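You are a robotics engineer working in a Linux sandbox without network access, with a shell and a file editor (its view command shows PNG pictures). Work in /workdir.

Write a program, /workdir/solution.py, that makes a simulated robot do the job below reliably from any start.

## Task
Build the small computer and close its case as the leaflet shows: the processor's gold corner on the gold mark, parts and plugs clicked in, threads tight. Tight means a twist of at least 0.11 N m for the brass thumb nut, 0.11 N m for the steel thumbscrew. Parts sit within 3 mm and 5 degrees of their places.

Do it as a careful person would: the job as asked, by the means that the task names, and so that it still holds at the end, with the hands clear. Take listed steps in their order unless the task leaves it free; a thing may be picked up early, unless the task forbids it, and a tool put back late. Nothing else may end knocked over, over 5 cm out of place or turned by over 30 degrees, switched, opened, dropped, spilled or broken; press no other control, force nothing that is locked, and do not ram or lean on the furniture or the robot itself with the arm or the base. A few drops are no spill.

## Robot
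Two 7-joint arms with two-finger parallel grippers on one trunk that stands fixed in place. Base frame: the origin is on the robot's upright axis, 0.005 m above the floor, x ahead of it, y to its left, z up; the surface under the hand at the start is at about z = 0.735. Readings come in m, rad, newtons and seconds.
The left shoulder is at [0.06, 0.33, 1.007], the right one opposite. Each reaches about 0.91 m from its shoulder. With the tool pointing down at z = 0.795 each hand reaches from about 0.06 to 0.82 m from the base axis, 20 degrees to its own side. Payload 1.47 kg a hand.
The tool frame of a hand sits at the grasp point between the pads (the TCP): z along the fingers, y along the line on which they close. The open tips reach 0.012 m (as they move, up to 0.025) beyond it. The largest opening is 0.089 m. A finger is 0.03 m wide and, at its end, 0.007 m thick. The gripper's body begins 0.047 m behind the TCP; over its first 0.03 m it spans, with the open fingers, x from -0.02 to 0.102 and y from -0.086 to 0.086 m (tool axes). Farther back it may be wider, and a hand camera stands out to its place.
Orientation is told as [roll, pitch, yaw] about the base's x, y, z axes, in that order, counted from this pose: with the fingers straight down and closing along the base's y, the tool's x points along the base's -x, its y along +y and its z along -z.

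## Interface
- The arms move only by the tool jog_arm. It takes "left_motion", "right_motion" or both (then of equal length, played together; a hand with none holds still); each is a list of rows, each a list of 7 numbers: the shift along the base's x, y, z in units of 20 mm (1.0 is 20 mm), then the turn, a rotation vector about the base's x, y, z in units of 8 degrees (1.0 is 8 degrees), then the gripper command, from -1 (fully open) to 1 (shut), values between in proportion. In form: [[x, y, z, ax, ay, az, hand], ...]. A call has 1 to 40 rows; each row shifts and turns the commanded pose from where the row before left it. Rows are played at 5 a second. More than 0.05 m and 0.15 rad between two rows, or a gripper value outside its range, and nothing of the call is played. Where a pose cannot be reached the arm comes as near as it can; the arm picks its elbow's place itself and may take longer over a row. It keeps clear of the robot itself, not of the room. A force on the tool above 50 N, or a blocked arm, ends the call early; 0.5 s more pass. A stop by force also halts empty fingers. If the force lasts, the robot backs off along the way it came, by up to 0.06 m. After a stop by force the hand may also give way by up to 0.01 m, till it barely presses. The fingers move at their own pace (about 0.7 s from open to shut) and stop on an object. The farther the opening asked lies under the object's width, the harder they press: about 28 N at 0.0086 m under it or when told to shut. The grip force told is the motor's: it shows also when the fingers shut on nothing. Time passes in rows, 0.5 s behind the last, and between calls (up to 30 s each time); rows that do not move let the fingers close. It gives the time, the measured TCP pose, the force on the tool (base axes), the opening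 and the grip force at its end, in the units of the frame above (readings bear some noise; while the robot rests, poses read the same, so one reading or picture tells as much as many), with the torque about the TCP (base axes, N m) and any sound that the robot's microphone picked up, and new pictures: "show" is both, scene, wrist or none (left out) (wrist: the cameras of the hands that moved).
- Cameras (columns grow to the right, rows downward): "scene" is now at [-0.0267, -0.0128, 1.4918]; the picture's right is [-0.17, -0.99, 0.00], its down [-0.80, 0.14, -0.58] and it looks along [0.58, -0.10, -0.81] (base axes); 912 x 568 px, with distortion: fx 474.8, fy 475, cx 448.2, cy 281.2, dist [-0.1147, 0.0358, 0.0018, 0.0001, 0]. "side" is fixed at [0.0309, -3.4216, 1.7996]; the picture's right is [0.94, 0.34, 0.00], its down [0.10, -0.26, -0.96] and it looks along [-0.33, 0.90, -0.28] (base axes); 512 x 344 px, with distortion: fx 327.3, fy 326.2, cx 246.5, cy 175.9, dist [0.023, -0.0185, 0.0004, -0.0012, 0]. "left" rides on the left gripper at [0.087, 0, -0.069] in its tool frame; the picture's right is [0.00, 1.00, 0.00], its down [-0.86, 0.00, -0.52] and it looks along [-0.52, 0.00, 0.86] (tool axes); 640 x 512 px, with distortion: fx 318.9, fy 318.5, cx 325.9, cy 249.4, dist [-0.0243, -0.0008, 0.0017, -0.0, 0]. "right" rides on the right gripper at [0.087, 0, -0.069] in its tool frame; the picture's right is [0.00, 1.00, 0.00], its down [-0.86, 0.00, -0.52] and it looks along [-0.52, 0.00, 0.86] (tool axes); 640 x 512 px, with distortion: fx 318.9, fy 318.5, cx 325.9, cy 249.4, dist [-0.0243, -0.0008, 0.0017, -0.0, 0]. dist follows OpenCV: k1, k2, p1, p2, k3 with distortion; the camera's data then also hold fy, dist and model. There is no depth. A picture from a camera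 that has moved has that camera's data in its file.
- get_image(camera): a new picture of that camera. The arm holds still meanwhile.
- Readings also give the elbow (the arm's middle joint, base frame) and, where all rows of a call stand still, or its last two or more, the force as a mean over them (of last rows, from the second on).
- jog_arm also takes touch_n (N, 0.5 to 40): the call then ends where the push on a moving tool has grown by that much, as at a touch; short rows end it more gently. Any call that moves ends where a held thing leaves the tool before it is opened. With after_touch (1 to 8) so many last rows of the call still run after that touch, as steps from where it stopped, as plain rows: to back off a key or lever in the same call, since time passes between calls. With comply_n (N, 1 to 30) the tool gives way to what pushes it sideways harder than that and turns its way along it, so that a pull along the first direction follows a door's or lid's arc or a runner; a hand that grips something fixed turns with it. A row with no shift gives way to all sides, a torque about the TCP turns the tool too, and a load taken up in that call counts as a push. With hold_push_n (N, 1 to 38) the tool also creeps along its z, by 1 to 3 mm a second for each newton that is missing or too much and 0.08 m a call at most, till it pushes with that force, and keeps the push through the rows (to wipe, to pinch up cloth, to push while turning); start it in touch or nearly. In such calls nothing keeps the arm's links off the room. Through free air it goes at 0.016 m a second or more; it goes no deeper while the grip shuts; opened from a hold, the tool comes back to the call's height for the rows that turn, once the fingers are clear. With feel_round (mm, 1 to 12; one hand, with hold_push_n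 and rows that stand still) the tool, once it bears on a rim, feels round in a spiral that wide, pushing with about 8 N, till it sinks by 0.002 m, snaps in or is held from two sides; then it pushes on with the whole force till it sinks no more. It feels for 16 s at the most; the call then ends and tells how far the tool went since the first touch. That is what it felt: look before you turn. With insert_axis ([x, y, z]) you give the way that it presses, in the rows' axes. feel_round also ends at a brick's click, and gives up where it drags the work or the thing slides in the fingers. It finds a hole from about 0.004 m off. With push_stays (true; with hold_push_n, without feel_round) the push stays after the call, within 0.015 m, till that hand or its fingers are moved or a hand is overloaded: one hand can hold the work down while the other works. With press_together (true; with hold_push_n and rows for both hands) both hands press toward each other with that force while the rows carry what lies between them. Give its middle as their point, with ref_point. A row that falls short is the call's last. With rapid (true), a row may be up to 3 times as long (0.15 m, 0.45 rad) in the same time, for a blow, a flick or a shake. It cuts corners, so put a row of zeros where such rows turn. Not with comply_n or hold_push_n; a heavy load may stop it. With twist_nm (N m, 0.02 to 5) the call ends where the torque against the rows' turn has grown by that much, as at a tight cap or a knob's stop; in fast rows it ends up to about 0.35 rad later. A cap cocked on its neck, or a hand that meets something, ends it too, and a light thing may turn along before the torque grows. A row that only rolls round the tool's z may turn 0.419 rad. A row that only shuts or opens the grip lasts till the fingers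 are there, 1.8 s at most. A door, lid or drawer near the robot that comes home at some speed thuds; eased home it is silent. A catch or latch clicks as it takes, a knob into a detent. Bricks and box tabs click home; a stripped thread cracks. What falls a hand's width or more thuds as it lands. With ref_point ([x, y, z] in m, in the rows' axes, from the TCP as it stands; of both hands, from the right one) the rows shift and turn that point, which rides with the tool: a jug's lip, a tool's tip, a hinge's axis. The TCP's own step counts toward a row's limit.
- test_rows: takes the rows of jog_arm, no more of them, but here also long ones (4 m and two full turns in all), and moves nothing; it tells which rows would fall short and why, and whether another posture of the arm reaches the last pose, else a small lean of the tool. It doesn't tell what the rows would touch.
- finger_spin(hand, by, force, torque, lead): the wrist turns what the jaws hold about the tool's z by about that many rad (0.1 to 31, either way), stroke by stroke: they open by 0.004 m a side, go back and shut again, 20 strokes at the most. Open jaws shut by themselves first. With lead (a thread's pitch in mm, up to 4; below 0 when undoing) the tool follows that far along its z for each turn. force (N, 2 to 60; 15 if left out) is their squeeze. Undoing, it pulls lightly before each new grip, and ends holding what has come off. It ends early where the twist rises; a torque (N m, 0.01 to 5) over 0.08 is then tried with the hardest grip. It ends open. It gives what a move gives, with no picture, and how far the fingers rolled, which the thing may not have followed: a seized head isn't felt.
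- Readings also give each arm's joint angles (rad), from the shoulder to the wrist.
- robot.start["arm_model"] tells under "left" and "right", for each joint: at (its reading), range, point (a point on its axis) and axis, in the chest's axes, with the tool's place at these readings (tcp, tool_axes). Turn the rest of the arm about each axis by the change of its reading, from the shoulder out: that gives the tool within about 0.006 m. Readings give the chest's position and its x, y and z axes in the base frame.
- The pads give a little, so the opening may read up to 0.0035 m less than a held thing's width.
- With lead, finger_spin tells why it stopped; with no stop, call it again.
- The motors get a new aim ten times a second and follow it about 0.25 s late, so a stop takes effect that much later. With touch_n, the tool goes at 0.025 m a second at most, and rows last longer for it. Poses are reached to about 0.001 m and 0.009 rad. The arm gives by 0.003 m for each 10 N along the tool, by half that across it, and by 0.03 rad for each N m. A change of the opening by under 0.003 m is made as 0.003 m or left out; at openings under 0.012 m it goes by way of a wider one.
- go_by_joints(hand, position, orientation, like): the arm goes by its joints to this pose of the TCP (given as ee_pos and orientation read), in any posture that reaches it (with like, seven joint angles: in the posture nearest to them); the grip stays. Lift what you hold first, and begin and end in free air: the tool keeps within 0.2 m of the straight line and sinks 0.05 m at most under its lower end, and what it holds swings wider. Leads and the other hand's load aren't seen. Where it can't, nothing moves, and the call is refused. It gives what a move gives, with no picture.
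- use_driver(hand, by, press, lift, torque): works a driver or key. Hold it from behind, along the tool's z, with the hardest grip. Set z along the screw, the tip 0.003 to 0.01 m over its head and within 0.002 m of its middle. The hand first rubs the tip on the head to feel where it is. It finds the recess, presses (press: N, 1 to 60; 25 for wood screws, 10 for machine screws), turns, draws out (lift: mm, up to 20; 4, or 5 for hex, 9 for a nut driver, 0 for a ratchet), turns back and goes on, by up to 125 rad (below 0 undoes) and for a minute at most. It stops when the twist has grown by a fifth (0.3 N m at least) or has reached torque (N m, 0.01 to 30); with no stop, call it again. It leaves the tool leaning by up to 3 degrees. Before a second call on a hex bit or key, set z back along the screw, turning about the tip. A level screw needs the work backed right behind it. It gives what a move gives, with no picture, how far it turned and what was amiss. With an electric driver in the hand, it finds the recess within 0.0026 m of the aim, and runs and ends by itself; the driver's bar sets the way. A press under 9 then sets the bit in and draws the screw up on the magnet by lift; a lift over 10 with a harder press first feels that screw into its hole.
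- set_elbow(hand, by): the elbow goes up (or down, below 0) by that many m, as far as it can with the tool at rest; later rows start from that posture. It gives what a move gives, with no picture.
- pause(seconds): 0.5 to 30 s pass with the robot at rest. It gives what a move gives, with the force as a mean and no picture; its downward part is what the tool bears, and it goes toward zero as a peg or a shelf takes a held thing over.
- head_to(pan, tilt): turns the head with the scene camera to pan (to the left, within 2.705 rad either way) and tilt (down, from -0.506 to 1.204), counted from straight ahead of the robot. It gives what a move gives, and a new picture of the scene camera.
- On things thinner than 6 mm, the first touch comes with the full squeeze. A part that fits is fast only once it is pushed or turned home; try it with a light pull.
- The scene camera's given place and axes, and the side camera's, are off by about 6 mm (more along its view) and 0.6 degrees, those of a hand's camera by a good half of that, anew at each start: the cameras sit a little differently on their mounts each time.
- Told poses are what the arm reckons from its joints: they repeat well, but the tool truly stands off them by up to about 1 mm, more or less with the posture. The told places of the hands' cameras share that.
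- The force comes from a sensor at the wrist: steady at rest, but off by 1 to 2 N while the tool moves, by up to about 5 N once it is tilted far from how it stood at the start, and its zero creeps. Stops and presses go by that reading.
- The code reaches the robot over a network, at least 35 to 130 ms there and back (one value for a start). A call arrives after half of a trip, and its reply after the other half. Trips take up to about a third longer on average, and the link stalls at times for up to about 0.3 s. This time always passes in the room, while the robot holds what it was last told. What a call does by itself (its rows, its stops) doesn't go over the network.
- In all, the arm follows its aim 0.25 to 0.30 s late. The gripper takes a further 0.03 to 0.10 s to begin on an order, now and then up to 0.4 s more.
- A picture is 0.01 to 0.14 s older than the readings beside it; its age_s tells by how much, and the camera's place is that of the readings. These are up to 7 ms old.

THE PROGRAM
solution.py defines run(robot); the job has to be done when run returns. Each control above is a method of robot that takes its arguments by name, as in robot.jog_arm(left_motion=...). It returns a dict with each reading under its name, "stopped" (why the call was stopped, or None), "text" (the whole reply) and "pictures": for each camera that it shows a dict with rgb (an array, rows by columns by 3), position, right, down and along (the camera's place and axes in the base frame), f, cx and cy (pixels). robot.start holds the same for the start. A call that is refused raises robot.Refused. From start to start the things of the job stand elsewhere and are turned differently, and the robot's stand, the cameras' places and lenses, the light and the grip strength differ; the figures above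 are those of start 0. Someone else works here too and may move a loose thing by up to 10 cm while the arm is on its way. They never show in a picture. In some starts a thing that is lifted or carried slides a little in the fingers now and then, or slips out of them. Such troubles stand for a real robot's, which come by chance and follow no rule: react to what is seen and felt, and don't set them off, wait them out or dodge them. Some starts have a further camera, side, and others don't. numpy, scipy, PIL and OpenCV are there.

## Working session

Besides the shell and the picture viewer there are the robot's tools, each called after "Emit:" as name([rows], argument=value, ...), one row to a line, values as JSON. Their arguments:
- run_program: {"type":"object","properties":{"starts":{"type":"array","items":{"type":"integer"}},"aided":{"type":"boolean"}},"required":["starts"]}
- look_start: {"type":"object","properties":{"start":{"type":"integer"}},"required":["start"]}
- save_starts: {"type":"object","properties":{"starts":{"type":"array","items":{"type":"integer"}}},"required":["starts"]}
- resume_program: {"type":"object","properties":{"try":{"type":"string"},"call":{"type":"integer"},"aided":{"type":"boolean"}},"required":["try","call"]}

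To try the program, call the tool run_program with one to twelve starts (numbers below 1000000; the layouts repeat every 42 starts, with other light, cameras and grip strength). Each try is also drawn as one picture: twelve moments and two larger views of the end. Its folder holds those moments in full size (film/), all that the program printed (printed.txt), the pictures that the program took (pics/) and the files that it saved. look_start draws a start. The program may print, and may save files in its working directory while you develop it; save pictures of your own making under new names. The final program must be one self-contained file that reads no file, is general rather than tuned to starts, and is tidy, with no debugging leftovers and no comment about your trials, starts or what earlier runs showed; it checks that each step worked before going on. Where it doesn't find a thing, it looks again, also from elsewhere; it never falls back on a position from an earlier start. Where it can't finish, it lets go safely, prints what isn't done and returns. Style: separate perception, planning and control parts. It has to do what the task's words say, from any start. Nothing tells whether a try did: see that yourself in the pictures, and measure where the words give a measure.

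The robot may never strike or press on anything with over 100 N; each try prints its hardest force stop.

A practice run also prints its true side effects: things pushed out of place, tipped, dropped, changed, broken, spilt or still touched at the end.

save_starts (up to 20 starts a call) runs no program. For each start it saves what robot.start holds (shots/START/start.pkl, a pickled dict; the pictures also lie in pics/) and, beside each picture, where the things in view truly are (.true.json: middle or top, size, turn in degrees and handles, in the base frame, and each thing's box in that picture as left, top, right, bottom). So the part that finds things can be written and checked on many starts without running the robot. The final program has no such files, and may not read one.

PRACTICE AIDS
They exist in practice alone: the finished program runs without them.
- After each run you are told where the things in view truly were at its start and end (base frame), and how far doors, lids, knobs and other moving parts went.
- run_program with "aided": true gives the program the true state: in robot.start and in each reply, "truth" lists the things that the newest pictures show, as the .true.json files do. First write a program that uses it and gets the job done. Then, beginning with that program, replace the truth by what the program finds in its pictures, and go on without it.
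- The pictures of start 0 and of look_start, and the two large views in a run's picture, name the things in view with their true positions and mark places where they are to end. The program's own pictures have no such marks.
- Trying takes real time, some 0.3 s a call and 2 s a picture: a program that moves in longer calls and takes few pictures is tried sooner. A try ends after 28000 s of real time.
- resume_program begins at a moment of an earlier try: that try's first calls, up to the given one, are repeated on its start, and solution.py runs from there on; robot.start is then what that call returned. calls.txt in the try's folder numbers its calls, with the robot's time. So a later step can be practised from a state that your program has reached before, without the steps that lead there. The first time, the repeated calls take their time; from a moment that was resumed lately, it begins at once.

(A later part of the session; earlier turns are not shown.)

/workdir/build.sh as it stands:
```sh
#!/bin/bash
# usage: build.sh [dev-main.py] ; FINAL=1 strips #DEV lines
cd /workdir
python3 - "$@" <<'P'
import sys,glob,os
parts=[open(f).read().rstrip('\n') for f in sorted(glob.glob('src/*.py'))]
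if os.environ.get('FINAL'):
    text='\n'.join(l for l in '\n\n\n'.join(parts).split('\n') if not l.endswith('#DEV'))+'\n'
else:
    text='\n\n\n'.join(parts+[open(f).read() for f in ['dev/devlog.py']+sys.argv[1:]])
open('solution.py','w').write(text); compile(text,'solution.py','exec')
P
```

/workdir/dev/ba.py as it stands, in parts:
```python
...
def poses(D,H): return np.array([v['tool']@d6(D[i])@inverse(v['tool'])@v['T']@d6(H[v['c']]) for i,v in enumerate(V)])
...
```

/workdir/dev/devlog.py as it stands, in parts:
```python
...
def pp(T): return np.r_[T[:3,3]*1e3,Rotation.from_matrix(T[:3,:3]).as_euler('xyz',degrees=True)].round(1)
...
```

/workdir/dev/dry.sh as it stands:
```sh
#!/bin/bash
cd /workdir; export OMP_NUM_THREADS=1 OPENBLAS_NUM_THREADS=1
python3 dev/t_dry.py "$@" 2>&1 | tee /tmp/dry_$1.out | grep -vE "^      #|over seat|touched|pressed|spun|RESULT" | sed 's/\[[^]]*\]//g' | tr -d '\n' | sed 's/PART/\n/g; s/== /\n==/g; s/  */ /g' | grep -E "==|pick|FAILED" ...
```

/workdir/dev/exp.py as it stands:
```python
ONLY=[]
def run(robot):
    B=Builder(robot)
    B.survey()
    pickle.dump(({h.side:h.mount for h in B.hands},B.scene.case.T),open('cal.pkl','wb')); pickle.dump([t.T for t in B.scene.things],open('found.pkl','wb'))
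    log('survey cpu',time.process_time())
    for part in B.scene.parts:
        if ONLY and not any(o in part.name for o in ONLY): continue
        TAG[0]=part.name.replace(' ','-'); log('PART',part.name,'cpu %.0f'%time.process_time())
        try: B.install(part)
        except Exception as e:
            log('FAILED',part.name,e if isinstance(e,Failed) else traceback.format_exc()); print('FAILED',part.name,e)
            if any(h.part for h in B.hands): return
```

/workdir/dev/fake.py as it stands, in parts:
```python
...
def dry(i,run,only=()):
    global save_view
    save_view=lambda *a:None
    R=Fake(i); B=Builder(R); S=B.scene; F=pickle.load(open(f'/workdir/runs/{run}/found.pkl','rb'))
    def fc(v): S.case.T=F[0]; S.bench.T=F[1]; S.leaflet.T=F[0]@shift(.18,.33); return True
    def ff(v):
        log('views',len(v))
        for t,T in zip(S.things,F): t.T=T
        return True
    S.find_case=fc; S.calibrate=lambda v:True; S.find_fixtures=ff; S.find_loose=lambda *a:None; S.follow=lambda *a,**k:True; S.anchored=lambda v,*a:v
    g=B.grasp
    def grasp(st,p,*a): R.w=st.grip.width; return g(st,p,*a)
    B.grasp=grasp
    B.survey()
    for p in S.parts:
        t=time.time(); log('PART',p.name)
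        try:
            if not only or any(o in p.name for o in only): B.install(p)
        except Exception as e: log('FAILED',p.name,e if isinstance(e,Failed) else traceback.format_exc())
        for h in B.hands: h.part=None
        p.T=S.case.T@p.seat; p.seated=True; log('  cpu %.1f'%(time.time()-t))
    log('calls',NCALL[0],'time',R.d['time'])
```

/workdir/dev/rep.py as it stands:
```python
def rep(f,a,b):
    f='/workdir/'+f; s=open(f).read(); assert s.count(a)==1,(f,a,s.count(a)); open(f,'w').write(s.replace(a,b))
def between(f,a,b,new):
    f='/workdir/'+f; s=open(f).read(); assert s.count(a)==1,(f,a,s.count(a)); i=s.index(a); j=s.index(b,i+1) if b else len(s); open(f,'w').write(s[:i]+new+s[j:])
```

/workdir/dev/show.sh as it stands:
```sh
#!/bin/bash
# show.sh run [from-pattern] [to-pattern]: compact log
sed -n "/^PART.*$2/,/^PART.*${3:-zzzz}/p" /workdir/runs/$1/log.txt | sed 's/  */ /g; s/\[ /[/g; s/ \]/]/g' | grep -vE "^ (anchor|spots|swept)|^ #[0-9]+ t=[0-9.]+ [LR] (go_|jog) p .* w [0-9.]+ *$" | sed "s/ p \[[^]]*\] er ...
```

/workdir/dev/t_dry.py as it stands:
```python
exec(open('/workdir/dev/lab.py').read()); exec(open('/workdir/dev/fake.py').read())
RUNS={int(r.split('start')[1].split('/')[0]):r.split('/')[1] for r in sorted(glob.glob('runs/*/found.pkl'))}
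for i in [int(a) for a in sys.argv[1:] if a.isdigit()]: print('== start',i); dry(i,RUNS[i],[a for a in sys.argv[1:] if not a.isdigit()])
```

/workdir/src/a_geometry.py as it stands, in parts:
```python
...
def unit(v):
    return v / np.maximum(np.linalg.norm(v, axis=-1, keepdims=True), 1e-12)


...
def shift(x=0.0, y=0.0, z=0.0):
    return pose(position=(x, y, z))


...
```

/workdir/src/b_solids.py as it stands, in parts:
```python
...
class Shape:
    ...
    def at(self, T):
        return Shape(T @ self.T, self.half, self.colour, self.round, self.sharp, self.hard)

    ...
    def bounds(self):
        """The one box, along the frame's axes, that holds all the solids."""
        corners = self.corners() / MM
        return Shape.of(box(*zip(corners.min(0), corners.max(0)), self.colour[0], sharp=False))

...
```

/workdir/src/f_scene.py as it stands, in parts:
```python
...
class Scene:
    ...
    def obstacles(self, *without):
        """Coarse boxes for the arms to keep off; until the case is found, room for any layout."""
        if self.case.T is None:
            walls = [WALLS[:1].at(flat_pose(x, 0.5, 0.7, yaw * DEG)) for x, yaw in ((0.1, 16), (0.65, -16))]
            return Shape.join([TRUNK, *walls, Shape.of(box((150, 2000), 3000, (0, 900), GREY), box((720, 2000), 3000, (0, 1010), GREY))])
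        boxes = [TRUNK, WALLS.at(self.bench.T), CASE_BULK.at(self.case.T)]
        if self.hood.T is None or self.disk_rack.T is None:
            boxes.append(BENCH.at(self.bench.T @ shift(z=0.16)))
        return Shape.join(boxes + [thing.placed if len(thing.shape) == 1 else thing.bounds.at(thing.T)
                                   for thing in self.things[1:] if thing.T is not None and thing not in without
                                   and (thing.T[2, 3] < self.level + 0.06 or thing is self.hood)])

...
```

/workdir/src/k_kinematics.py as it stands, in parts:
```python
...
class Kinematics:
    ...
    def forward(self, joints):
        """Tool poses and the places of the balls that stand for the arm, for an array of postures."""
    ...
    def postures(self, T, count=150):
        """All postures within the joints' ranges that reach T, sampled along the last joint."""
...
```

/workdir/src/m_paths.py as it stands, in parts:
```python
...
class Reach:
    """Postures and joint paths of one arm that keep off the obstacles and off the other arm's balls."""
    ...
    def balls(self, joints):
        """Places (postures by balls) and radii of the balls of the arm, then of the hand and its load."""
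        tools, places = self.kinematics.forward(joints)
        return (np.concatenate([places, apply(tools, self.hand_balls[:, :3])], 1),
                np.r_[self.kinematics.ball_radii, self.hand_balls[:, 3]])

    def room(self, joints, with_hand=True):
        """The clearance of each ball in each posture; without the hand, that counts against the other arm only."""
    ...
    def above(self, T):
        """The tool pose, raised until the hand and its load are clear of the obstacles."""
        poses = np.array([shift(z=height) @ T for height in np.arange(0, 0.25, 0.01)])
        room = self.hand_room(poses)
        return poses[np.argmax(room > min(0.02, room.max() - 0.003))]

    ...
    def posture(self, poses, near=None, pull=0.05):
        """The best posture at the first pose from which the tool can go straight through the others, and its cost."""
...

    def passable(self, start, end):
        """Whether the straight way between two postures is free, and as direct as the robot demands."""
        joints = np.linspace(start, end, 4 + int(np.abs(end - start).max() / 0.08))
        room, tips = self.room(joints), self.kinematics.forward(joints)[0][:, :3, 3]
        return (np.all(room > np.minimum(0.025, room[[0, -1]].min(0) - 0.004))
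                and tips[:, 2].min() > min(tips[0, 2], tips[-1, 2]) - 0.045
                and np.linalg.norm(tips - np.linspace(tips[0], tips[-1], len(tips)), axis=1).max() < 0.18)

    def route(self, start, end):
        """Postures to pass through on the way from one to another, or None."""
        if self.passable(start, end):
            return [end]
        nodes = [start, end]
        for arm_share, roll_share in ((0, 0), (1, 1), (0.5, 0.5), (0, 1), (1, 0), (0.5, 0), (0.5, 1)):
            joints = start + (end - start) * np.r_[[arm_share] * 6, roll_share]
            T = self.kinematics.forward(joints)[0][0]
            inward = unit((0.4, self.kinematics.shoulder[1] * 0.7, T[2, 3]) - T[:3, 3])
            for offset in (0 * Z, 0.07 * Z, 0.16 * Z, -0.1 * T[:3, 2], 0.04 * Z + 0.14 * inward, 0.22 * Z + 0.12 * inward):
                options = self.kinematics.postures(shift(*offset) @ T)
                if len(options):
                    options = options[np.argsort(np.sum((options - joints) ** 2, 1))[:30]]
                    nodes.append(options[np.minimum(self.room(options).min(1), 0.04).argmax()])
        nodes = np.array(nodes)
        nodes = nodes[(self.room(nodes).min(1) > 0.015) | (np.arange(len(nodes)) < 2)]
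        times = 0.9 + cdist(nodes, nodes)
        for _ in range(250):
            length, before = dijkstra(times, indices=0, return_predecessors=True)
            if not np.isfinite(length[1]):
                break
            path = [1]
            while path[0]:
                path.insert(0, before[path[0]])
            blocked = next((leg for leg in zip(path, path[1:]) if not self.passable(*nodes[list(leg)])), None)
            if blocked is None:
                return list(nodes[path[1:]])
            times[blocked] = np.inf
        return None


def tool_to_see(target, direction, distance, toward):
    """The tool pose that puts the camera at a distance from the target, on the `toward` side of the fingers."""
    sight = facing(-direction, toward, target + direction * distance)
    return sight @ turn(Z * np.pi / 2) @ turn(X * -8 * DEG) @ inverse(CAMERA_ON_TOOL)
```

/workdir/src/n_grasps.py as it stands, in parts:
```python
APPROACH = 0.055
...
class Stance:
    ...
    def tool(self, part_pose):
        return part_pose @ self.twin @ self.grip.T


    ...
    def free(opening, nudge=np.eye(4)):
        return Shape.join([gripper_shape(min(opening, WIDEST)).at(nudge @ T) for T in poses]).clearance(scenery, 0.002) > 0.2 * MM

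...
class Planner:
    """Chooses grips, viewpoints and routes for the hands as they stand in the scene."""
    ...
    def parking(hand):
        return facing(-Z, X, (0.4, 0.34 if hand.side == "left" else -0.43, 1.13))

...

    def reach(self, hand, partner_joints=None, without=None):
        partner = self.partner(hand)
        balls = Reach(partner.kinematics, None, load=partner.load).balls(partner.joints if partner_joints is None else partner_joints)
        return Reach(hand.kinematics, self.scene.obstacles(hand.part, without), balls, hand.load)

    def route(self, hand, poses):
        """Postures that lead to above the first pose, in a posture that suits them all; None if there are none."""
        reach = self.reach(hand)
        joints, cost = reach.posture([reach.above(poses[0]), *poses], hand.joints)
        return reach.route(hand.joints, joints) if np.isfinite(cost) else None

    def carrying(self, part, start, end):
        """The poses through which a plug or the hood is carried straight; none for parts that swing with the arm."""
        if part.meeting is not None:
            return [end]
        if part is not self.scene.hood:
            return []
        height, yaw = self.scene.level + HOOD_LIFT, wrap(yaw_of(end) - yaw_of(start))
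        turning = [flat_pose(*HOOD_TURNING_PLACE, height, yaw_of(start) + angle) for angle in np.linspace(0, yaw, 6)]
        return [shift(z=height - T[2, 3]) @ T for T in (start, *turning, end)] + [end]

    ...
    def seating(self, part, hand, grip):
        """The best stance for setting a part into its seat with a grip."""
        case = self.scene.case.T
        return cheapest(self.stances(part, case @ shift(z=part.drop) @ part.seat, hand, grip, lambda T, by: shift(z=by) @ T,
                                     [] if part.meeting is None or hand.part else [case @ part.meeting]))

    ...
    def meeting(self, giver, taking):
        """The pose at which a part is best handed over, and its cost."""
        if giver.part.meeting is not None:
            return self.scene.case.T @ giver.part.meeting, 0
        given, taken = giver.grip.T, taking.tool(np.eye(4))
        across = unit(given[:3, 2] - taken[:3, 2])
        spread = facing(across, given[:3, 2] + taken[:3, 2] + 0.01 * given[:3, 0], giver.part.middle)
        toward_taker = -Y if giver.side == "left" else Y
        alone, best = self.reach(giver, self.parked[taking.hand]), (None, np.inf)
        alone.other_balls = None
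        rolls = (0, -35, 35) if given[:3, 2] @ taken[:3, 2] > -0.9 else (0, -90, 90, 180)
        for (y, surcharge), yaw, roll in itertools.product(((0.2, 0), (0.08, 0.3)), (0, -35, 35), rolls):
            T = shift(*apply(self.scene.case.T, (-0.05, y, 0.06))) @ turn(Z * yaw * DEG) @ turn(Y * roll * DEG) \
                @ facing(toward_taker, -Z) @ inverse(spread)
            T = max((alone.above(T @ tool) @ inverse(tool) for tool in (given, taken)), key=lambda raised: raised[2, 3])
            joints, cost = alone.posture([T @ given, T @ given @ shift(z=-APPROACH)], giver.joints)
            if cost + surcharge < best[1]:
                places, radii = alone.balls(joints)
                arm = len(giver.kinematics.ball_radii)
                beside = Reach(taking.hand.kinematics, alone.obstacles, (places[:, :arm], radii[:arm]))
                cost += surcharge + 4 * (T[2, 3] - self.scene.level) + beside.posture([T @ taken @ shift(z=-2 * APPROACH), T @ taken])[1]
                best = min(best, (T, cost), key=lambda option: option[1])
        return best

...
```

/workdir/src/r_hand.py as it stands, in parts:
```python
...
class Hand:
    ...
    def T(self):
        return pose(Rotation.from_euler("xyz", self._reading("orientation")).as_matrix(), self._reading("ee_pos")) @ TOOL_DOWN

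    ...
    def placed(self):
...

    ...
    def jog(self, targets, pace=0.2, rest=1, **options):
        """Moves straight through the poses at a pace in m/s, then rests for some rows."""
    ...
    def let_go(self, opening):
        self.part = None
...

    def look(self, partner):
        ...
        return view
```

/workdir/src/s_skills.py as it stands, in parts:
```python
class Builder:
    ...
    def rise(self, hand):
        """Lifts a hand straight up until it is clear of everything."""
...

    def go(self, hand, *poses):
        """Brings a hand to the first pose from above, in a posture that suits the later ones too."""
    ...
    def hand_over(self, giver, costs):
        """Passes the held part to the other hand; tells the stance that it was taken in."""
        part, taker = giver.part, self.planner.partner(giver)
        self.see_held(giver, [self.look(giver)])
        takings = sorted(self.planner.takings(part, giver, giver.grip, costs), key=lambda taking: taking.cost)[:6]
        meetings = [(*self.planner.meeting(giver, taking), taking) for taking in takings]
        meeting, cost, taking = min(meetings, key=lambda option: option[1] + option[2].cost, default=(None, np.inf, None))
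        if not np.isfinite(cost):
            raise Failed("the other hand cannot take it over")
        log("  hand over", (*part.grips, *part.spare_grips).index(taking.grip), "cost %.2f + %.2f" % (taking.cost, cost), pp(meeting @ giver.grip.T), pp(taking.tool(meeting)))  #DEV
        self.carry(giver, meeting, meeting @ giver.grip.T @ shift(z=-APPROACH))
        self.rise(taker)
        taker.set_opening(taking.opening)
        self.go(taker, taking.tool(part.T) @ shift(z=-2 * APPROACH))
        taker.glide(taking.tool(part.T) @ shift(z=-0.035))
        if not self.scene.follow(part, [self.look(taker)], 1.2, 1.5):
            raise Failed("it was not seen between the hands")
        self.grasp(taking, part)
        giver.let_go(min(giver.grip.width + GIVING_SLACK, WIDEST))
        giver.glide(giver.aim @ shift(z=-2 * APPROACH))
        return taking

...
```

```bash
cd /workdir && sed -i 's/^    log(.calls.,NCALL\[0\],.time.,R.d\[.time.\])/&; return B/' dev/fake.py && cat > /tmp/t1.py <<'E'
exec(open('/workdir/dev/lab.py').read()); exec(open('/workdir/dev/fake.py').read())
log=lambda *a:None
def log_call(hand,control,aim,arguments,reply):
    if control[0]=='g': print(hand.side,hand.joints,(hand.T[:3,3]*1e3).round())
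B=dry(0,'010_start0',['power'])
L,R=B.hands; B.rise(L); print(L.joints,R.joints)
r=B.planner.reach(L); P=B.planner.parking(L); q,c=r.posture([r.above(P),P],L.joints); print(q,c); print(r.room(L.joints)*1e3); print(r.room(q)*1e3); print(r.route(L.joints,q)); print(L.kinematics.low,L.kinematics.high)
E
python3 /tmp/t1.py | tail -22
```

```text
right [ 1.34 -0.15 -0.35  2.23 -0.85  1.35  2.77] [ 412.  -99. 1001.]
right [ 1.29 -0.62 -0.99  2.63 -0.88  0.36  1.33] [ 474. -151.  973.]
right [ 0.6   0.28 -0.05  1.7  -0.1   1.07  0.84] [559. -42. 973.]
right [ 0.47  0.28  0.03  1.69  0.11  1.07 -0.88] [556. -37. 973.]
right [ 0.53 -0.34 -0.15  2.51  0.57  0.58 -2.23] [ 459. -123.  979.]
right [ 0.38 -0.22  0.16  2.26  1.99 -0.33  0.55] [ 549. -199. 1071.]
right [-0.17  0.85  0.79  1.3   2.54 -1.23  0.88] [ 549. -208.  871.]
left [0.24 0.63 0.19 1.6  1.02 1.05 2.69] [578. -63. 900.]
right [-1.02  0.67  1.36  1.66  3.02 -1.03  0.47] [ 500. -237.  999.]
right [-0.84  0.11  0.8   1.8   1.23  0.39  0.02] [ 728. -349. 1183.]
right [-0.36 -0.39  0.05  1.96  0.02  1.58 -0.31] [ 400. -430. 1130.]
right [ 1.17 -1.11 -0.9   2.85 -1.73  0.5  -0.31] [ 423. -166. 1026.]
right [ 1.48 -0.81 -1.42  2.86 -2.8   0.54  0.59] [ 423. -166.  866.]
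right [ 1.17 -1.11 -0.9   2.85 -1.73  0.5  -0.31] [ 423. -166. 1026.]
right [ 0.65 -0.54 -0.27  1.89 -1.04  1.58 -0.55] [ 453. -433. 1291.]
right [-0.22 -0.39 -0.05  1.96 -0.02  1.58 -0.27] [ 400. -430. 1130.]
[-2.85 -1.07 -2.    0.82 -0.92  1.63 -2.36] [-0.22 -0.39 -0.05  1.96 -0.02  1.58 -0.27]
[-0.12 -0.44  0.07  2.    0.03  1.59 -0.06] 0.13774076117943676
[[243.35 249.76 196.9  219.23 165.38 190.73 249.76 249.67 244.65 221.88 157.78 242.57 240.51 245.59  27.98  37.98  82.98  27.98  37.98  82.98  92.98 114.98]]
[[181.6  281.86 132.65 182.05 276.38 262.55 248.44 278.66 300.96 259.31 264.3  270.22 233.12 201.06 274.68 250.4  225.97 285.45 278.9  306.35 259.26 266.94]]
None
[-3.05 -2.02 -3.05 -0.05 -3.05 -1.66 -3.05] [3.05 2.06 3.05 3.16 3.05 3.11 3.05]
```

```bash
cd /workdir && python3 - <<'E'
exec(open('dev/rep.py').read())
between('src/m_paths.py','    def passable(self, start, end):','def tool_to_see','''    def passable(self, start, end):
        """Whether the straight way between two postures is free."""
        room = self.room(np.linspace(start, end, 4 + int(np.abs(end - start).max() / 0.08)))
        return np.all(room > np.minimum(0.025, room[[0, -1]].min(0) - 0.004))

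    def legs(self, start, end):
        """The straight way between two postures, cut into legs that are as direct as the robot demands."""
        tips, middle = self.kinematics.forward(np.linspace(start, end, 15))[0][:, :3, 3], (start + end) / 2
        if (tips[:, 2].min() > tips[[0, -1], 2].min() - 0.04
                and np.linalg.norm(tips - np.linspace(tips[0], tips[-1], 15), axis=1).max() < 0.17):
            return [end]
        return self.legs(start, middle) + self.legs(middle, end)

    def stopovers(self, start, end):
        """Postures near the way between two others, with the tool raised or drawn in."""
        for arm_share, roll_share in ((0, 0), (1, 1), (0.5, 0.5), (0, 1), (1, 0), (0.5, 0), (0.5, 1)):
            joints = start + (end - start) * np.r_[[arm_share] * 6, roll_share]
            T = self.kinematics.forward(joints)[0][0]
            inward = unit((0.4, self.kinematics.shoulder[1] * 0.7, T[2, 3]) - T[:3, 3])
            for offset in (0 * Z, 0.07 * Z, 0.16 * Z, -0.1 * T[:3, 2], 0.04 * Z + 0.14 * inward, 0.22 * Z + 0.12 * inward):
                options = self.kinematics.postures(shift(*offset) @ T)
                if len(options):
                    options = options[np.argsort(np.sum((options - joints) ** 2, 1))[:30]]
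                    yield options[np.minimum(self.room(options).min(1), 0.04).argmax()]

    def route(self, start, end):
        """Postures to pass through on the way from one to another, or None."""
        if self.passable(start, end):
            return self.legs(start, end)
        nodes = np.array([start, end, *(joints for joints in self.stopovers(start, end) if self.room(joints).min() > 0.015)])
        times = 0.9 + cdist(nodes, nodes)
        for _ in range(250):
            length, before = dijkstra(times, indices=0, return_predecessors=True)
            if not np.isfinite(length[1]):
                break
            path = [1]
            while path[0]:
                path.insert(0, before[path[0]])
            blocked = next((leg for leg in zip(path, path[1:]) if not self.passable(*nodes[list(leg)])), None)
            if blocked is None:
                return [joints for leg in zip(path, path[1:]) for joints in self.legs(*nodes[list(leg)])]
            times[blocked] = np.inf
        return None


''')
rep('src/s_skills.py','''        self.go(taker, taking.tool(part.T) @ shift(z=-2 * APPROACH))
''','''        later = self.planner.carrying(part, part.T, self.scene.case.T @ part.seat)
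        self.go(taker, taking.tool(part.T) @ shift(z=-2 * APPROACH), *map(taking.tool, [part.T, *later]))
''')
E
W=400 dev/dry.sh 0 1 plug hood screw
```

```text
==start 0views 18
 data plugFAILED data plug the fingers have no room to take it cpu 0.3
 power plug pick right 2 cost 5.93 open 47.5 hand over 0 cost 5.02 + 0.00 FAILED power plug the left arm has no free way cpu 0.7
 hood pick right 0 cost 0.77 open 35.6 seat cost 0.15 open 35.6 cpu 2.1
 left thumbscrew pick left 7 cost 3.43 open 36.2 hand over 2 cost 3.35 + 0.92 FAILED left thumbscrew the right arm has no free way cpu 9.6
 right thumbscrew pick left 6 cost 4.16 open 36.2 hand over 2 cost 3.14 + 0.93 FAILED right thumbscrew the right arm has no free way cpu 8.7calls 86 time 184.19999999999922
==start 1views 18
 data plug pick right 2 cost 8.00 open 19.7 hand over 1 cost 4.24 + 0.00 FAILED data plug the left arm has no free way cpu 0.4
 power plug pick right 2 cost 6.09 open 47.5 hand over 0 cost 5.06 + 0.00 FAILED power plug the left arm has no free way cpu 0.6
 hood pick right 0 cost 1.03 open 35.6 seat cost 0.16 open 35.6 cpu 1.1
 left thumbscrew pick left 7 cost 3.17 open 36.2 hand over 2 cost 3.14 + 0.98 FAILED left thumbscrew the right arm has no free way cpu 11.7
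 right thumbscrew pick left 7 cost 3.16 open 36.2 hand over 2 cost 3.14 + 1.08 FAILED right thumbscrew the right arm has no free way cpu 9.1calls 179 time 191.09999999999923
```

```bash
cd /workdir && python3 - <<'E'
exec(open('dev/rep.py').read())
between('src/n_grasps.py','    def reach(self, hand, partner_joints=None, without=None):','    def carrying(','''    def reach(self, hand, partner_joints=None, without=None, hands_meet=False):
        partner = self.partner(hand)
        places, radii = Reach(partner.kinematics, None, load=partner.load).balls(partner.joints if partner_joints is None else partner_joints)
        count = len(partner.kinematics.ball_radii if hands_meet else radii)
        return Reach(hand.kinematics, self.scene.obstacles(hand.part, without), (places[:, :count], radii[:count]), hand.load)

    def route(self, hand, poses):
        """Postures that lead to above the first pose, in a posture that suits them all; None if there are none."""
        reach = self.reach(hand, hands_meet=bool(self.partner(hand).part))
        joints, cost = reach.posture([reach.above(poses[0]), *poses], hand.joints)
        return self.reach(hand).route(hand.joints, joints) if np.isfinite(cost) else None

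''')
rep('src/n_grasps.py','''                places, radii = alone.balls(joints)
                arm = len(giver.kinematics.ball_radii)
                beside = Reach(taking.hand.kinematics, alone.obstacles, (places[:, :arm], radii[:arm]))
''','''                beside = self.reach(taking.hand, joints, giver.part, hands_meet=True)
''')
E
W=400 dev/dry.sh 0 1 plug hood screw; sed -n '/PART left thumbs/,/PART right thumb/p' /tmp/dry_0.out | head -40 | cut -c1-150 | sed 's/err.*w / w /'
```

```text
==start 0views 18
 data plugFAILED data plug the fingers have no room to take it cpu 0.2
 power plug pick right 2 cost 5.93 open 47.5 hand over 0 cost 5.02 + 0.00 seat cost 1.39 open 16.2 cpu 3.3
 hood pick right 0 cost 0.77 open 35.6 seat cost 0.15 open 35.6 cpu 1.5
 left thumbscrew pick left 7 cost 3.43 open 36.2 hand over 2 cost 3.35 + 0.92 seat cost 0.71 open 36.2 FAILED left thumbscrew the right arm has no free way cpu 10.2
 right thumbscrew pick left 6 cost 4.16 open 36.2 hand over 2 cost 3.14 + 0.93 seat cost 0.04 open 36.2 cpu 9.8calls 144 time 277.5999999999969
==start 1views 18
 data plug pick right 2 cost 8.00 open 19.7 hand over 1 cost 4.24 + 0.00 seat cost 0.64 open 16.0 cpu 2.2
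 power plug pick right 2 cost 6.09 open 47.5 hand over 0 cost 5.06 + 0.00 seat cost 1.40 open 16.2 cpu 1.2
 hood pick right 0 cost 1.03 open 35.6 seat cost 0.16 open 35.6 cpu 1.2
 left thumbscrew pick left 7 cost 3.17 open 36.2 hand over 2 cost 3.14 + 0.98 seat cost 0.04 open 36.2 cpu 13.5
 right thumbscrew pick left 7 cost 3.16 open 36.2 hand over 2 cost 3.14 + 1.08 seat cost 0.04 open 36.2 cpu 11.6calls 325 time 328.49999999999585
PART left thumbscrew
  pick left 7 cost 3.43 open 36.2 [ 361.1   34.7  761.5 -179.9   -2.3  168.5]
      #90 t=193.2 L jog  p [ 400.  340. 1130.]  w 36.2  
      #91 t=195.7 L go_  p [ 352.3  278.9 1016.4]  w 36.2  
      #92 t=198.2 L go_  p [363.3  34.3 816.5]  w 36.2  
      #93 t=198.9 L jog  p [362.   34.5 783.5]  w 36.2  
      #94 t=200.8 L jog {'touch_n': 6} p [361.1  34.7 761.5]  w 36.2  
      #95 t=201.5 L jog  p [361.1  34.7 761.5]  w 18.0  
      #96 t=203.0 L jog  p [361.1  34.7 791.5]  w 0.0  
  hand over 2 cost 3.35 + 0.92 [549.3 167.1 930.2 180.  -45.  -90. ] [549.3 123.8 946.5 153.4 -37.8 129.2]
      #97 t=203.7 L jog  p [361.1  34.7 801.5]  w 0.0  
      #98 t=206.2 L go_  p [388.4 172.  841.5]  w 0.0  
      #99 t=208.7 L go_  p [420.6 222.1 970.2]  w 0.0  
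      #100 t=211.2 L go_  p [549.3 167.1 930.2]  w 0.0  
      #101 t=211.9 R jog  p [541.  -57.3 949.4]  w 35.6  
      #102 t=214.4 R go_  p [ 541.8    1.1 1014.3]  w 35.6  
      #103 t=216.9 R go_  p [ 549.4   46.  1024.3]  w 35.6  
      #104 t=218.0 R jog  p [549.3  99.1 971.2]  w 35.6  
      #105 t=218.7 R jog  p [549.3 108.2 962. ]  w 35.6  
      #106 t=220.6 R jog {'touch_n': 6} p [549.3 123.8 946.5]  w 35.6  
      #107 t=221.3 R jog  p [549.3 123.8 946.5]  w 18.0  
      #108 t=222.0 L jog  p [549.3 167.1 930.2]  w 30.0  
      #109 t=223.3 L jog  p [ 549.3  244.9 1008. ]  w 30.0  
  seat cost 0.71 open 36.2 [670.6  -7.  891.7 180.    0.  -43.7]
      #110 t=225.8 L go_  p [ 400.  340. 1130.]  w 30.0  
FAILED left thumbscrew the right arm has no free way
  cpu 10.2
PART right thumbscrew
PART left thumbscrew
  pick left 7 cost 3.17 open 36.2 [ 257.2 -247.1  769.4 -179.7    4.5  -47.5]
      #260 t=227.2 L jog  p [ 400.  340. 1130.]  w 36.2  
      #261 t=227.9 R jog  p [ 506.8 -105.3  956.2]  w 35.6  
      #262 t=230.4 R go_  p [ 400. -430. 1130.]  w 35.6  
      #263 t=232.9 L go_  p [ 259.9 -250.5  894.3]  w 36.2  
      #264 t=235.4 L go_  p [ 259.9 -250.5  824.3]  w 36.2  
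      #265 t=236.1 L jog  p [ 258.2 -248.5  791.4]  w 36.2  
      #266 t=238.0 L jog {'touch_n': 6} p [ 257.2 -247.1  769.4]  w 36.2  
      #267 t=238.7 L jog  p [ 257.2 -247.1  769.4]  w 18.0  
      #268 t=240.2 L jog  p [ 257.2 -247.1  799.4]  w 0.0  
  hand over 2 cost 3.14 + 0.98 [504.1 119.2 936.1 135.3 -35.4 -60.2] [513.4  76.  949.4 159.6 -51.8 145.1]
```

```bash
cd /workdir && cat > /tmp/t1.py <<'E'
exec(open('/workdir/dev/lab.py').read()); exec(open('/workdir/dev/fake.py').read())
log=lambda *a:print(*a) if 'FAILED' in a[0] else None
log_call=lambda *a:None
r0=Planner.route
def route(s,hand,poses):
    r=r0(s,hand,poses)
    if r is None:
        re=s.reach(hand); q,c=re.posture([re.above(poses[0]),*poses],hand.joints); print(hand.side,'from',hand.joints,'to',q,c,[pp(T) for T in poses],[len(hand.kinematics.postures(T)) for T in poses])
        if q is not None: print(' room',(re.room(hand.joints)*1e3).round(),(re.room(q)*1e3).round())
    return r
Planner.route=route
s0=Planner.stances
def stances(s,part,P,hand,grip,*a):
    o=list(s0(s,part,P,hand,grip,*a))
    if hand.part or 'plug' in part.name: print('stances',part.name,hand.side,[(round(x.cost,2),pp(x.tool(P))[5]) for x in o])
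    return o
Planner.stances=stances
B=dry(0,'010_start0',['data','left thumbs'])
E
python3 /tmp/t1.py | tail -32 | cut -c1-420
```

```text
stances data plug left [(1.3, 166.3)]
stances data plug left [(1.29, -13.7)]
stances data plug right [(1.93, 166.3)]
stances data plug right [(1.92, -13.7)]
stances data plug left []
stances data plug left []
stances data plug left [(inf, 76.3)]
stances data plug left []
stances data plug right []
stances data plug right []
stances data plug right [(inf, 76.3)]
stances data plug right []
FAILED data plug the fingers have no room to take it
stances left thumbscrew right [(0.74, 166.3), (1.16, -163.7), (0.74, -133.7), (0.72, -103.7), (0.71, -73.7), (0.71, -43.7), (0.71, -13.7), (0.72, 16.3), (0.72, 46.3), (0.72, 76.3), (0.73, 106.3), (0.73, 136.3)]
stances left thumbscrew right [(0.74, 166.3), (1.16, -163.7), (0.74, -133.7), (0.72, -103.7), (0.71, -73.7), (0.71, -43.7), (0.71, -13.7), (0.72, 16.3), (0.72, 46.3), (0.72, 76.3), (0.73, 106.3), (0.73, 136.3)]
right from [ 0.37  0.45  0.28  1.73  0.87  0.69 -2.11] to None inf [array([670.6,  -7. , 908. , 180. ,   0. , -43.7]), array([670.6,  -7. , 891.7, 180. ,   0. , -43.7])] [63, 68]
right from [ 0.37  0.45  0.28  1.73  0.87  0.69 -2.11] to None inf [array([670.6,  -7. , 908. , 180. ,   0. , -43.7]), array([670.6,  -7. , 891.7, 180. ,   0. , -43.7])] [63, 68]
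FAILED left thumbscrew the right arm has no free way
```

```bash
cd /workdir && python3 - <<'E'
exec(open('dev/rep.py').read())
rep('src/f_scene.py','''[thing.placed if len(thing.shape) == 1 else thing.bounds.at(thing.T)''','''[thing.placed[thing.shape.hard] if thing.shape.hard.sum() < 5 else thing.bounds.at(thing.T)''')
rep('src/n_grasps.py','lambda T, by: shift(z=by) @ T,','lambda T, by: shift(z=1.3 * by) @ T,')
rep('dev/exp.py','''            if any(h.part for h in B.hands): return''','''            for h in B.hands:
                if h.part: B.look(h); h.let_go(h.width+0.01); h.jog([shift(z=0.05)@h.aim])''')
E
W=400 dev/dry.sh 0 plug hood screw; ./build.sh dev/exp.py
```

```text
==start 0views 18
 data plugFAILED data plug the fingers have no room to take it cpu 0.3
 power plug pick right 2 cost 5.91 open 47.5 hand over 0 cost 5.02 + 0.00 seat cost 1.40 open 16.2 cpu 4.5
 hood pick right 0 cost 0.78 open 35.6 seat cost 0.17 open 35.6 cpu 2.0
 left thumbscrew pick left 7 cost 3.69 open 36.2 hand over 2 cost 3.66 + 0.79 seat cost 0.54 open 36.2 cpu 14.3
 right thumbscrew pick left 6 cost 3.91 open 36.2 hand over 2 cost 3.16 + 0.83 seat cost 0.03 open 36.2 cpu 12.1calls 154 time 292.19999999999663
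```

Emit:
run_program(starts=[0,1])

```text
start 0: the program ran to its end; ended at 906 s after 375 calls; force stops 0; side effects: none; picture: runs/011_start0/film.png
truly, at the start (base frame, m): black case hood middle [0.526, -0.434, 0.811], turned 178.0 degrees; square processor middle [0.415, 0.077, 0.753], turned -104.0 degrees; low fan cooler middle [0.462, 0.261, 0.755], turned -102.0 degrees; blue memory module middle [0.751, 0.386, 0.757], turned -113.0 degrees; blue memory module middle [0.737, 0.351, 0.757], turned -113.0 degrees; green network card middle [0.719, 0.306, 0.778], turned -113.0 degrees; red sound card middle [0.702, 0.263, 0.778], turned -113.0 degrees; solid-state disk middle [0.552, 0.373, 0.79], turned -108.0 degrees; solid-state disk middle [0.514, 0.386, 0.79], turned -108.0 degrees; solid-state disk middle [0.476, 0.398, 0.79], turned -108.0 degrees; clock cell middle [0.401, 0.022, 0.749], turned -104.0 degrees; brass thumb nut middle [0.733, 0.145, 0.742], turned -134.0 degrees; brass thumb nut middle [0.366, 0.149, 0.742], turned -28.0 degrees; orange heat sink middle [0.612, 0.466, 0.745], turned -45.0 degrees; white case fan middle [0.555, 0.182, 0.747], turned 76.0 degrees; black power plug middle [0.572, -0.214, 0.786], turned 76.0 degrees
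truly, at the end (base frame, m): black case hood middle [0.554, -0.073, 0.828], turned -106.0 degrees; low fan cooler middle [0.582, -0.008, 0.782], turned -109.0 degrees; blue memory module middle [0.752, 0.384, 0.757], turned -114.0 degrees; blue memory module middle [0.54, -0.067, 0.765], turned -113.0 degrees; green network card middle [0.648, 0.04, 0.765], turned -78.0 degrees; red sound card middle [0.631, 0.034, 0.754], turned -69.0 degrees; solid-state disk middle [0.551, 0.373, 0.79], turned -108.0 degrees; solid-state disk middle [0.513, 0.386, 0.79], turned -108.0 degrees; solid-state disk middle [0.343, -0.128, 0.754], turned 71.0 degrees; clock cell middle [0.401, 0.022, 0.749], turned -104.0 degrees; brass thumb nut middle [0.542, 0.006, 0.793], turned 51.0 degrees; orange heat sink middle [0.519, 0.083, 0.763], turned -103.0 degrees; steel thumbscrew middle [0.433, 0.158, 0.744], turned 15.0 degrees; steel thumbscrew middle [0.35, 0.037, 0.744], turned -101.0 degrees; open computer chassis middle [0.569, -0.058, 0.796], turned -109.0 degrees; small parts holder middle [0.386, -0.041, 0.743], turned -104.0 degrees
FAILED clock cell the fingers have no room to take it
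FAILED heat sink it is not in the fingers
FAILED left memory module it is not in the fingers
FAILED right memory module the fingers have no room to take it
FAILED sound card it is not in the fingers
FAILED network card it is not in the fingers
FAILED case fan it is not in the fingers
FAILED data plug the fingers have no room to take it
FAILED power plug the left arm has no free way
FAILED rear disk it is not in the fingers
FAILED middle disk the fingers have no room to take it
FAILED front disk the fingers have no room to take it
FAILED hood it is not in the fingers
FAILED left thumbscrew the fingers have no room to take it
FAILED right thumbscrew the fingers have no room to take it

start 1: the program ran to its end; ended at 695 s after 400 calls; force stops 0; side effects: none; picture: runs/011_start1/film.png
truly, at the start (base frame, m): black case hood middle [0.362, -0.483, 0.817], turned -97.0 degrees; square processor middle [0.362, 0.039, 0.76], turned -100.0 degrees; low fan cooler middle [0.479, 0.223, 0.761], turned -108.0 degrees; blue memory module middle [0.672, 0.253, 0.763], turned -110.0 degrees; blue memory module middle [0.659, 0.218, 0.763], turned -110.0 degrees; green network card middle [0.644, 0.171, 0.784], turned -110.0 degrees; red sound card middle [0.628, 0.128, 0.784], turned -110.0 degrees; solid-state disk middle [0.479, 0.342, 0.796], turned -122.0 degrees; solid-state disk middle [0.445, 0.363, 0.796], turned -122.0 degrees; solid-state disk middle [0.411, 0.384, 0.796], turned -122.0 degrees; clock cell middle [0.353, -0.017, 0.755], turned -100.0 degrees; brass thumb nut middle [0.312, 0.008, 0.748], turned 4.0 degrees; brass thumb nut middle [0.372, -0.085, 0.748], turned 171.0 degrees; orange heat sink middle [0.45, 0.125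, 0.751], turned -173.0 degrees; white case fan middle [0.372, 0.143, 0.754], turned -31.0 degrees; black power plug middle [0.549, -0.259, 0.793], turned 80.0 degrees
truly, at the end (base frame, m): black case hood middle [0.535, -0.106, 0.866], turned -91.0 degrees; square processor middle [0.504, -0.001, 0.766], turned -117.0 degrees; low fan cooler middle [0.505, -0.001, 0.789], turned -117.0 degrees; blue memory module middle [0.47, -0.068, 0.775], turned -117.0 degrees; blue memory module middle [0.481, -0.047, 0.775], turned -117.0 degrees; red sound card middle [0.584, 0.015, 0.796], turned -117.0 degrees; solid-state disk middle [0.479, 0.342, 0.796], turned -122.0 degrees; solid-state disk middle [0.445, 0.363, 0.796], turned -122.0 degrees; solid-state disk middle [0.375, -0.243, 0.745], turned 80.0 degrees; clock cell middle [0.324, -0.003, 0.755], turned -107.0 degrees; brass thumb nut middle [0.295, 0.011, 0.748], turned 154.0 degrees; brass thumb nut middle [0.338, -0.058, 0.748], turned 157.0 degrees; orange heat sink middle [0.487, 0.093, 0.769], turned 64.0 degrees; white case fan middle [0.584, -0.07, 0.823], turned -117.0 degrees; black power plug middle [0.469, -0.205, 0.793], turned 117.0 degrees; steel thumbscrew middle [0.262, -0.256, 0.75], turned 27.0 degrees
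FAILED rear thumb nut the fingers have no room to take it
FAILED front thumb nut the fingers have no room to take it
FAILED clock cell it was not found
FAILED data plug it is not in the fingers
FAILED power plug the fingers have no room to take it
FAILED rear disk it is not in the fingers
FAILED middle disk the fingers have no room to take it
FAILED front disk the fingers have no room to take it
FAILED hood it is not in the fingers
FAILED left thumbscrew the fingers have no room to take it
FAILED right thumbscrew the fingers have no room to take it
```

View /workdir/runs/011_start0/film.png

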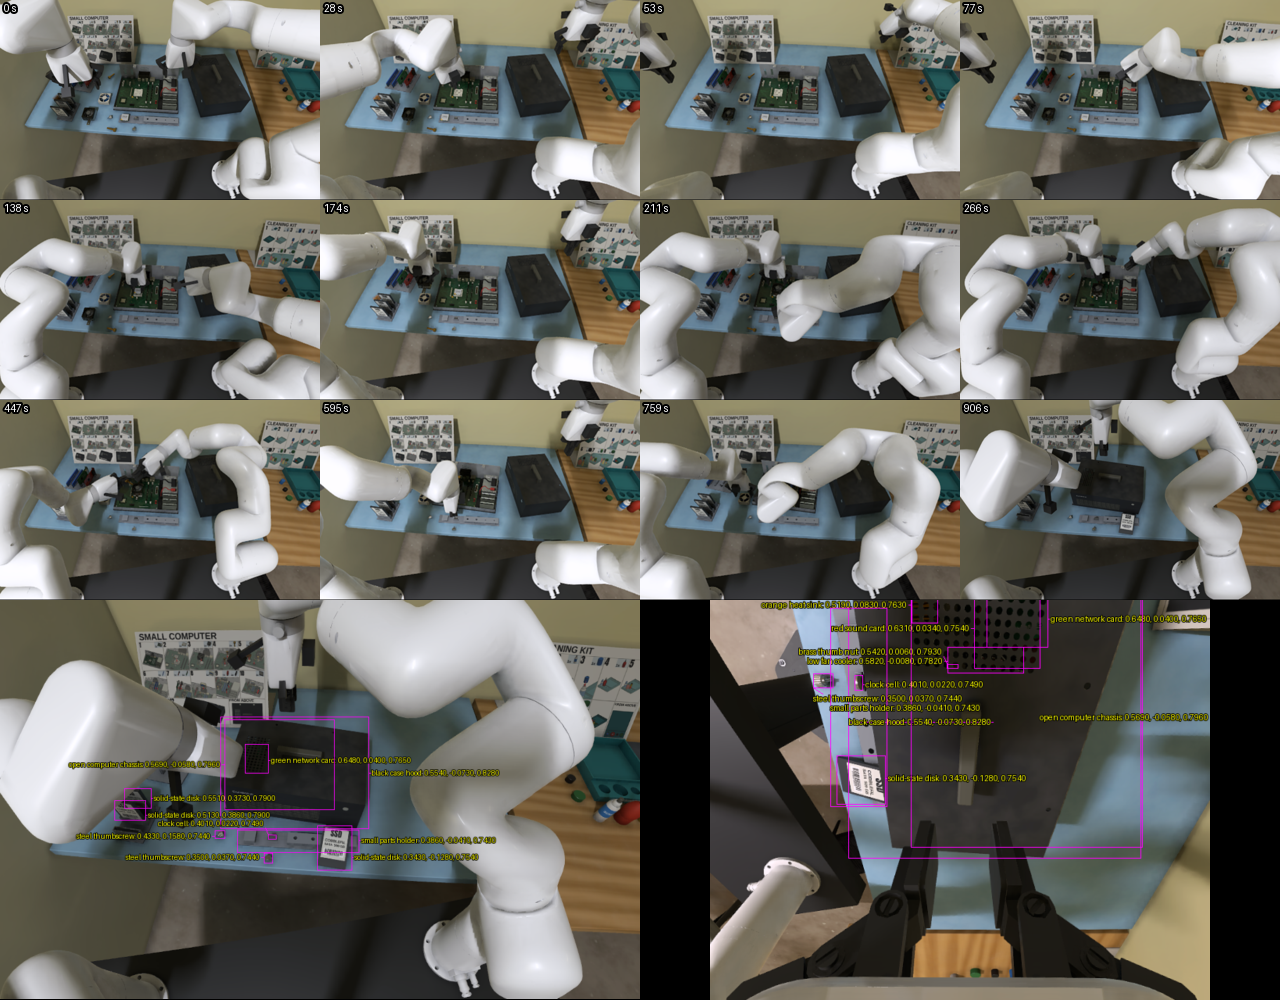

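```bash
cd /workdir && W=330 dev/show.sh 011_start0 "rear thumb" "right memory" | sed 's/time: .*//' | grep -vE "^ ?(left_|right_|chest|head)" | head -90
```

```text
PART rear thumb nut cpu 57
 pick right 2 cost 2.85 open 26.2 [370.3 157.8 762.4 -180. 6.8 62.4]
 follow rear thumb nut near 0.75 far 0.77 c 0.70 n 99 moved [-0.1 -0.49 -0.34 0.26 -0.13 0.16]
 #105 R jog {'touch_n': 6} F [-0.5 0.1 0.4] w 26.0 
 follow rear thumb nut near 0.74 far 0.75 c 0.21 n 99 moved [-0.45 0.22 -0.52 -0.04 0.46 0.22]
 hand over 1 cost 2.78 + 0.84 [561.2 129.5 904.6 -179.8 45.3 -54.7] [533. 169.3 922.6 -138.8 20.8 -167.1]
 follow rear thumb nut near 0.80 far 0.83 c 0.54 n 50 moved [0.55 1.74 0.66 -0.23 -0.09 -0.06]
 #116 L jog {'touch_n': 6} F [0. 0.3 -0.1] w 36.4 
 seat cost 0.03 open 36.2 [603.2 -17.3 827.9 180. -0.2 -73.7]
 follow rear thumb nut near 0.61 far 0.66 c 0.29 n 108 moved [-0.1 -0.63 0.64 -1.29 0.48 -0.01]
 over seat [0.57 -0.29 19.1 -1.28 -0.55 0.05]
 #128 L jog {'touch_n': 3} F [-0.1 0.6 0.] w 17.5 TOUCH {'stopped in row 5 (left hand)': "the force on the tool changed by as much as was asked; the commanded pose now lies on the row's line, as far along as the tool got"}
 touched [0.31 0.53 10.4 0.15 -0.15 -0.01]
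 #129 L jog {'hold_push_n': 4} F [-1.7 1.8 4.7] w 17.5 
 pressed [0.4 0.37 10.4 0.04 -0.15 -0.01]
 #130 L fin {'by': 31, 'lead': 0.7, 'torque': 0.16} F [0.2 0.3 -0.1] w 26.4 {'fingers rolled': 17.977, 'strokes': 7}
 spun [-0.99 1.8 6.12 -0.55 2.8 -130.03] 
fingers rolled: 17.977
strokes: 7
 #131 L fin {'by': 31, 'lead': 0.7, 'torque': 0.16} F [-0.2 0. -0.1] w 26.4 {'fingers rolled': 19.024, 'strokes': 7}
 spun [-1.4 1.71 4.83 -0.97 3.27 -140.62] 
fingers rolled: 19.024
strokes: 7
 follow rear thumb nut near 0.85 far 0.85 c 0.37 n 95 moved [-0.16 -0.15 -4.35 -0.32 0.02 -0.01]
 RESULT rear thumb nut [-1.17 1.46 0.47 -0.65 3. -140.63]
PART front thumb nut cpu 72
 pick left 6 cost 6.07 open 36.2 [715.1 161.9 764.2 -179.9 6.9 -43.6]
 follow front thumb nut near 0.76 far 0.82 c 0.65 n 114 moved [-1.42 0.84 -1.6 0.75 0.8 -0.29]
 #143 L jog {'touch_n': 6} F [0. 0.1 0.3] w 36.4 
 follow front thumb nut near 0.69 far 0.71 c 0.39 n 160 moved [0.94 0.42 -1.2 -0.05 4.39 -0.1]
 hand over 2 cost 5.59 + 1.34 [535.1 60. 896. -105.2 -6. -143.1] [527.7 8.5 900.9 105.2 -7.2 -147.2]
 follow front thumb nut near 0.71 far 0.74 c 0.60 n 104 moved [0.7 0.75 -0.79 0.51 -0.47 1.39]
 #156 R jog {'touch_n': 6} F [-1.6 0.8 3.3] w 26.0 
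 follow front thumb nut near 0.64 far 0.76 c 0.29 n 64 moved [1.99 -0.03 -3.95 -0.01 3.14 -0.81]
 hand over 0 cost 2.87 + 0.86 [558.9 133.3 904.1 179.2 46.6 -56.2] [532.7 169.8 922. -137.5 21.2 -166.5]
 follow front thumb nut near 0.82 far 0.88 c 0.65 n 49 moved [2.51 2.3 -0.53 0.46 -0.69 0.88]
 #168 L jog {'touch_n': 6} F [0.5 0.6 0.6] w 36.4 
 seat cost 0.03 open 36.2 [517.6 2.8 829. -180. 0.1 76.3]
REFUSED left go_by_joints [0.01 0.27 -0.14 2.19 -1.78 -0.73 -1.11] {'hand': array('left', dtype='<U4'), 'position': array([0.69, 0.14, 1.02]), 'orientation': array([-0.51, 0.61, 2.3]), 'like': array([0.24, 0.21, 0.05, 1.94, -0.62, 0.28, 0.14])} [0.014, 0.267, -0.14, 2.19, -1.777, -0.735, -1.115] [-0.204, -0.394, -0.059, 1.96, -0
 follow front thumb nut near 0.58 far 0.68 c 0.23 n 125 moved [1.46 1.03 -2.43 0.46 1.92 0.02]
 over seat [-3.59 0.32 21.46 -0.57 2.09 -0.13]
 follow front thumb nut near 0.67 far 0.67 c 0.21 n 136 moved [-0.07 -0.25 0.02 0.22 0.08 -0.02]
 over seat [-0.52 0.02 19.46 -0.04 0.28 -0.21]
 #184 L jog {'touch_n': 3} F [-0.2 0.6 0.1] w 17.9 TOUCH {'stopped in row 9 (left hand)': "the force on the tool changed by as much as was asked; the commanded pose now lies on the row's line, as far along as the tool got"}
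 touched [-0.72 -0.15 4.86 -0.15 0.28 -0.22]
 #185 L jog {'hold_push_n': 4} F [-1.4 1.4 3.9] w 17.9 
 pressed [-0.72 -0.15 4.86 -0.15 0.28 -0.22]
 #186 L fin {'by': 31, 'lead': 0.7, 'torque': 0.16} F [-0.2 0.5 0.5] w 27.6 {'fingers rolled': 10.542, 'strokes': 9}
 spun [-5.68 11.42 3.79 4.99 1.11 -149.75] 
fingers rolled: 10.542
strokes: 9
 #187 L fin {'by': 31, 'lead': 0.7, 'torque': 0.16} F [2.4 0.1 0.1] w 47.2 the twist at the wrist rose to the torque asked for {'fingers rolled': 0.175, 'strokes': 2}
 spun [-18.76 16.95 2.32 4.7 -11.45 -179.04] 
fingers rolled: 0.175
strokes: 2
stopped: the twist at the wrist rose to the torque asked for
 follow front thumb nut near 0.00 far 0.00 c 0.00 n 0 moved [0. -0. 0. 0. 0. 0.]
 RESULT front thumb nut [-18.76 16.95 2.32 4.7 -11.45 -179.04]
PART clock cell cpu 93
 pick left 0 cost 0.05 open 21.4 [401.4 21.9 774.6 -180. 0. 76.4]
 follow clock cell near 0.84 far 0.61 c 0.81 n 19 moved [0.43 0.1 -0. -0.01 -0.04 -0.39]
search clock cell (0.29 s0.50 c0.60 n52 [439. 145.]) (0.18 s0.47 c0.64 n32 [256. -245.])
FAILED clock cell the fingers have no room to take it
PART heat sink cpu 94
 pick left 3 cost 0.20 open 50.2 [611.1 468.5 768.1 -179.2 5.8 134.7]
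 follow heat sink near 0.77 far 0.80 c 0.69 n 359 moved [0.36 -0.21 -1.36 1.48 1.39 0.2]
 #207 L jog {'touch_n': 6} F [0. 0.8 0.4] w 50.1 
 seat cost 0.03 open 50.2 [523.2 80.4 784. -180. 0.2 76.3]
 follow heat sink near 0.00 far 0.00 c 0.00 n 0 moved [-0. -0. 0. -0. 0. 0.]
FAILED heat sink it is not in the fingers
PART left memory module cpu 102
 pick left 1 cost 0.65 open 25.0 [737.6 349.2 782.9 180. 0. -22.7]
 follow left memory module near 0.68 far 0.65 c 0.52 n 112 moved [-0.98 1.31 -0.06 0.02 0.05 0.04]
 #229 L jog {'touch_n': 6} F [-0.3 0.8 0.2] w 24.8 
 seat cost 0.67 open 15.2 [548. -57.5 794.6 180. 0.1 -13.7]
 follow left memory module near 0.00 far 0.00 c 0.00 n 0 moved [0. -0. -0. -0. 0. -0.]
FAILED left memory module it is not in the fingers
PART right memory module cpu 131
```

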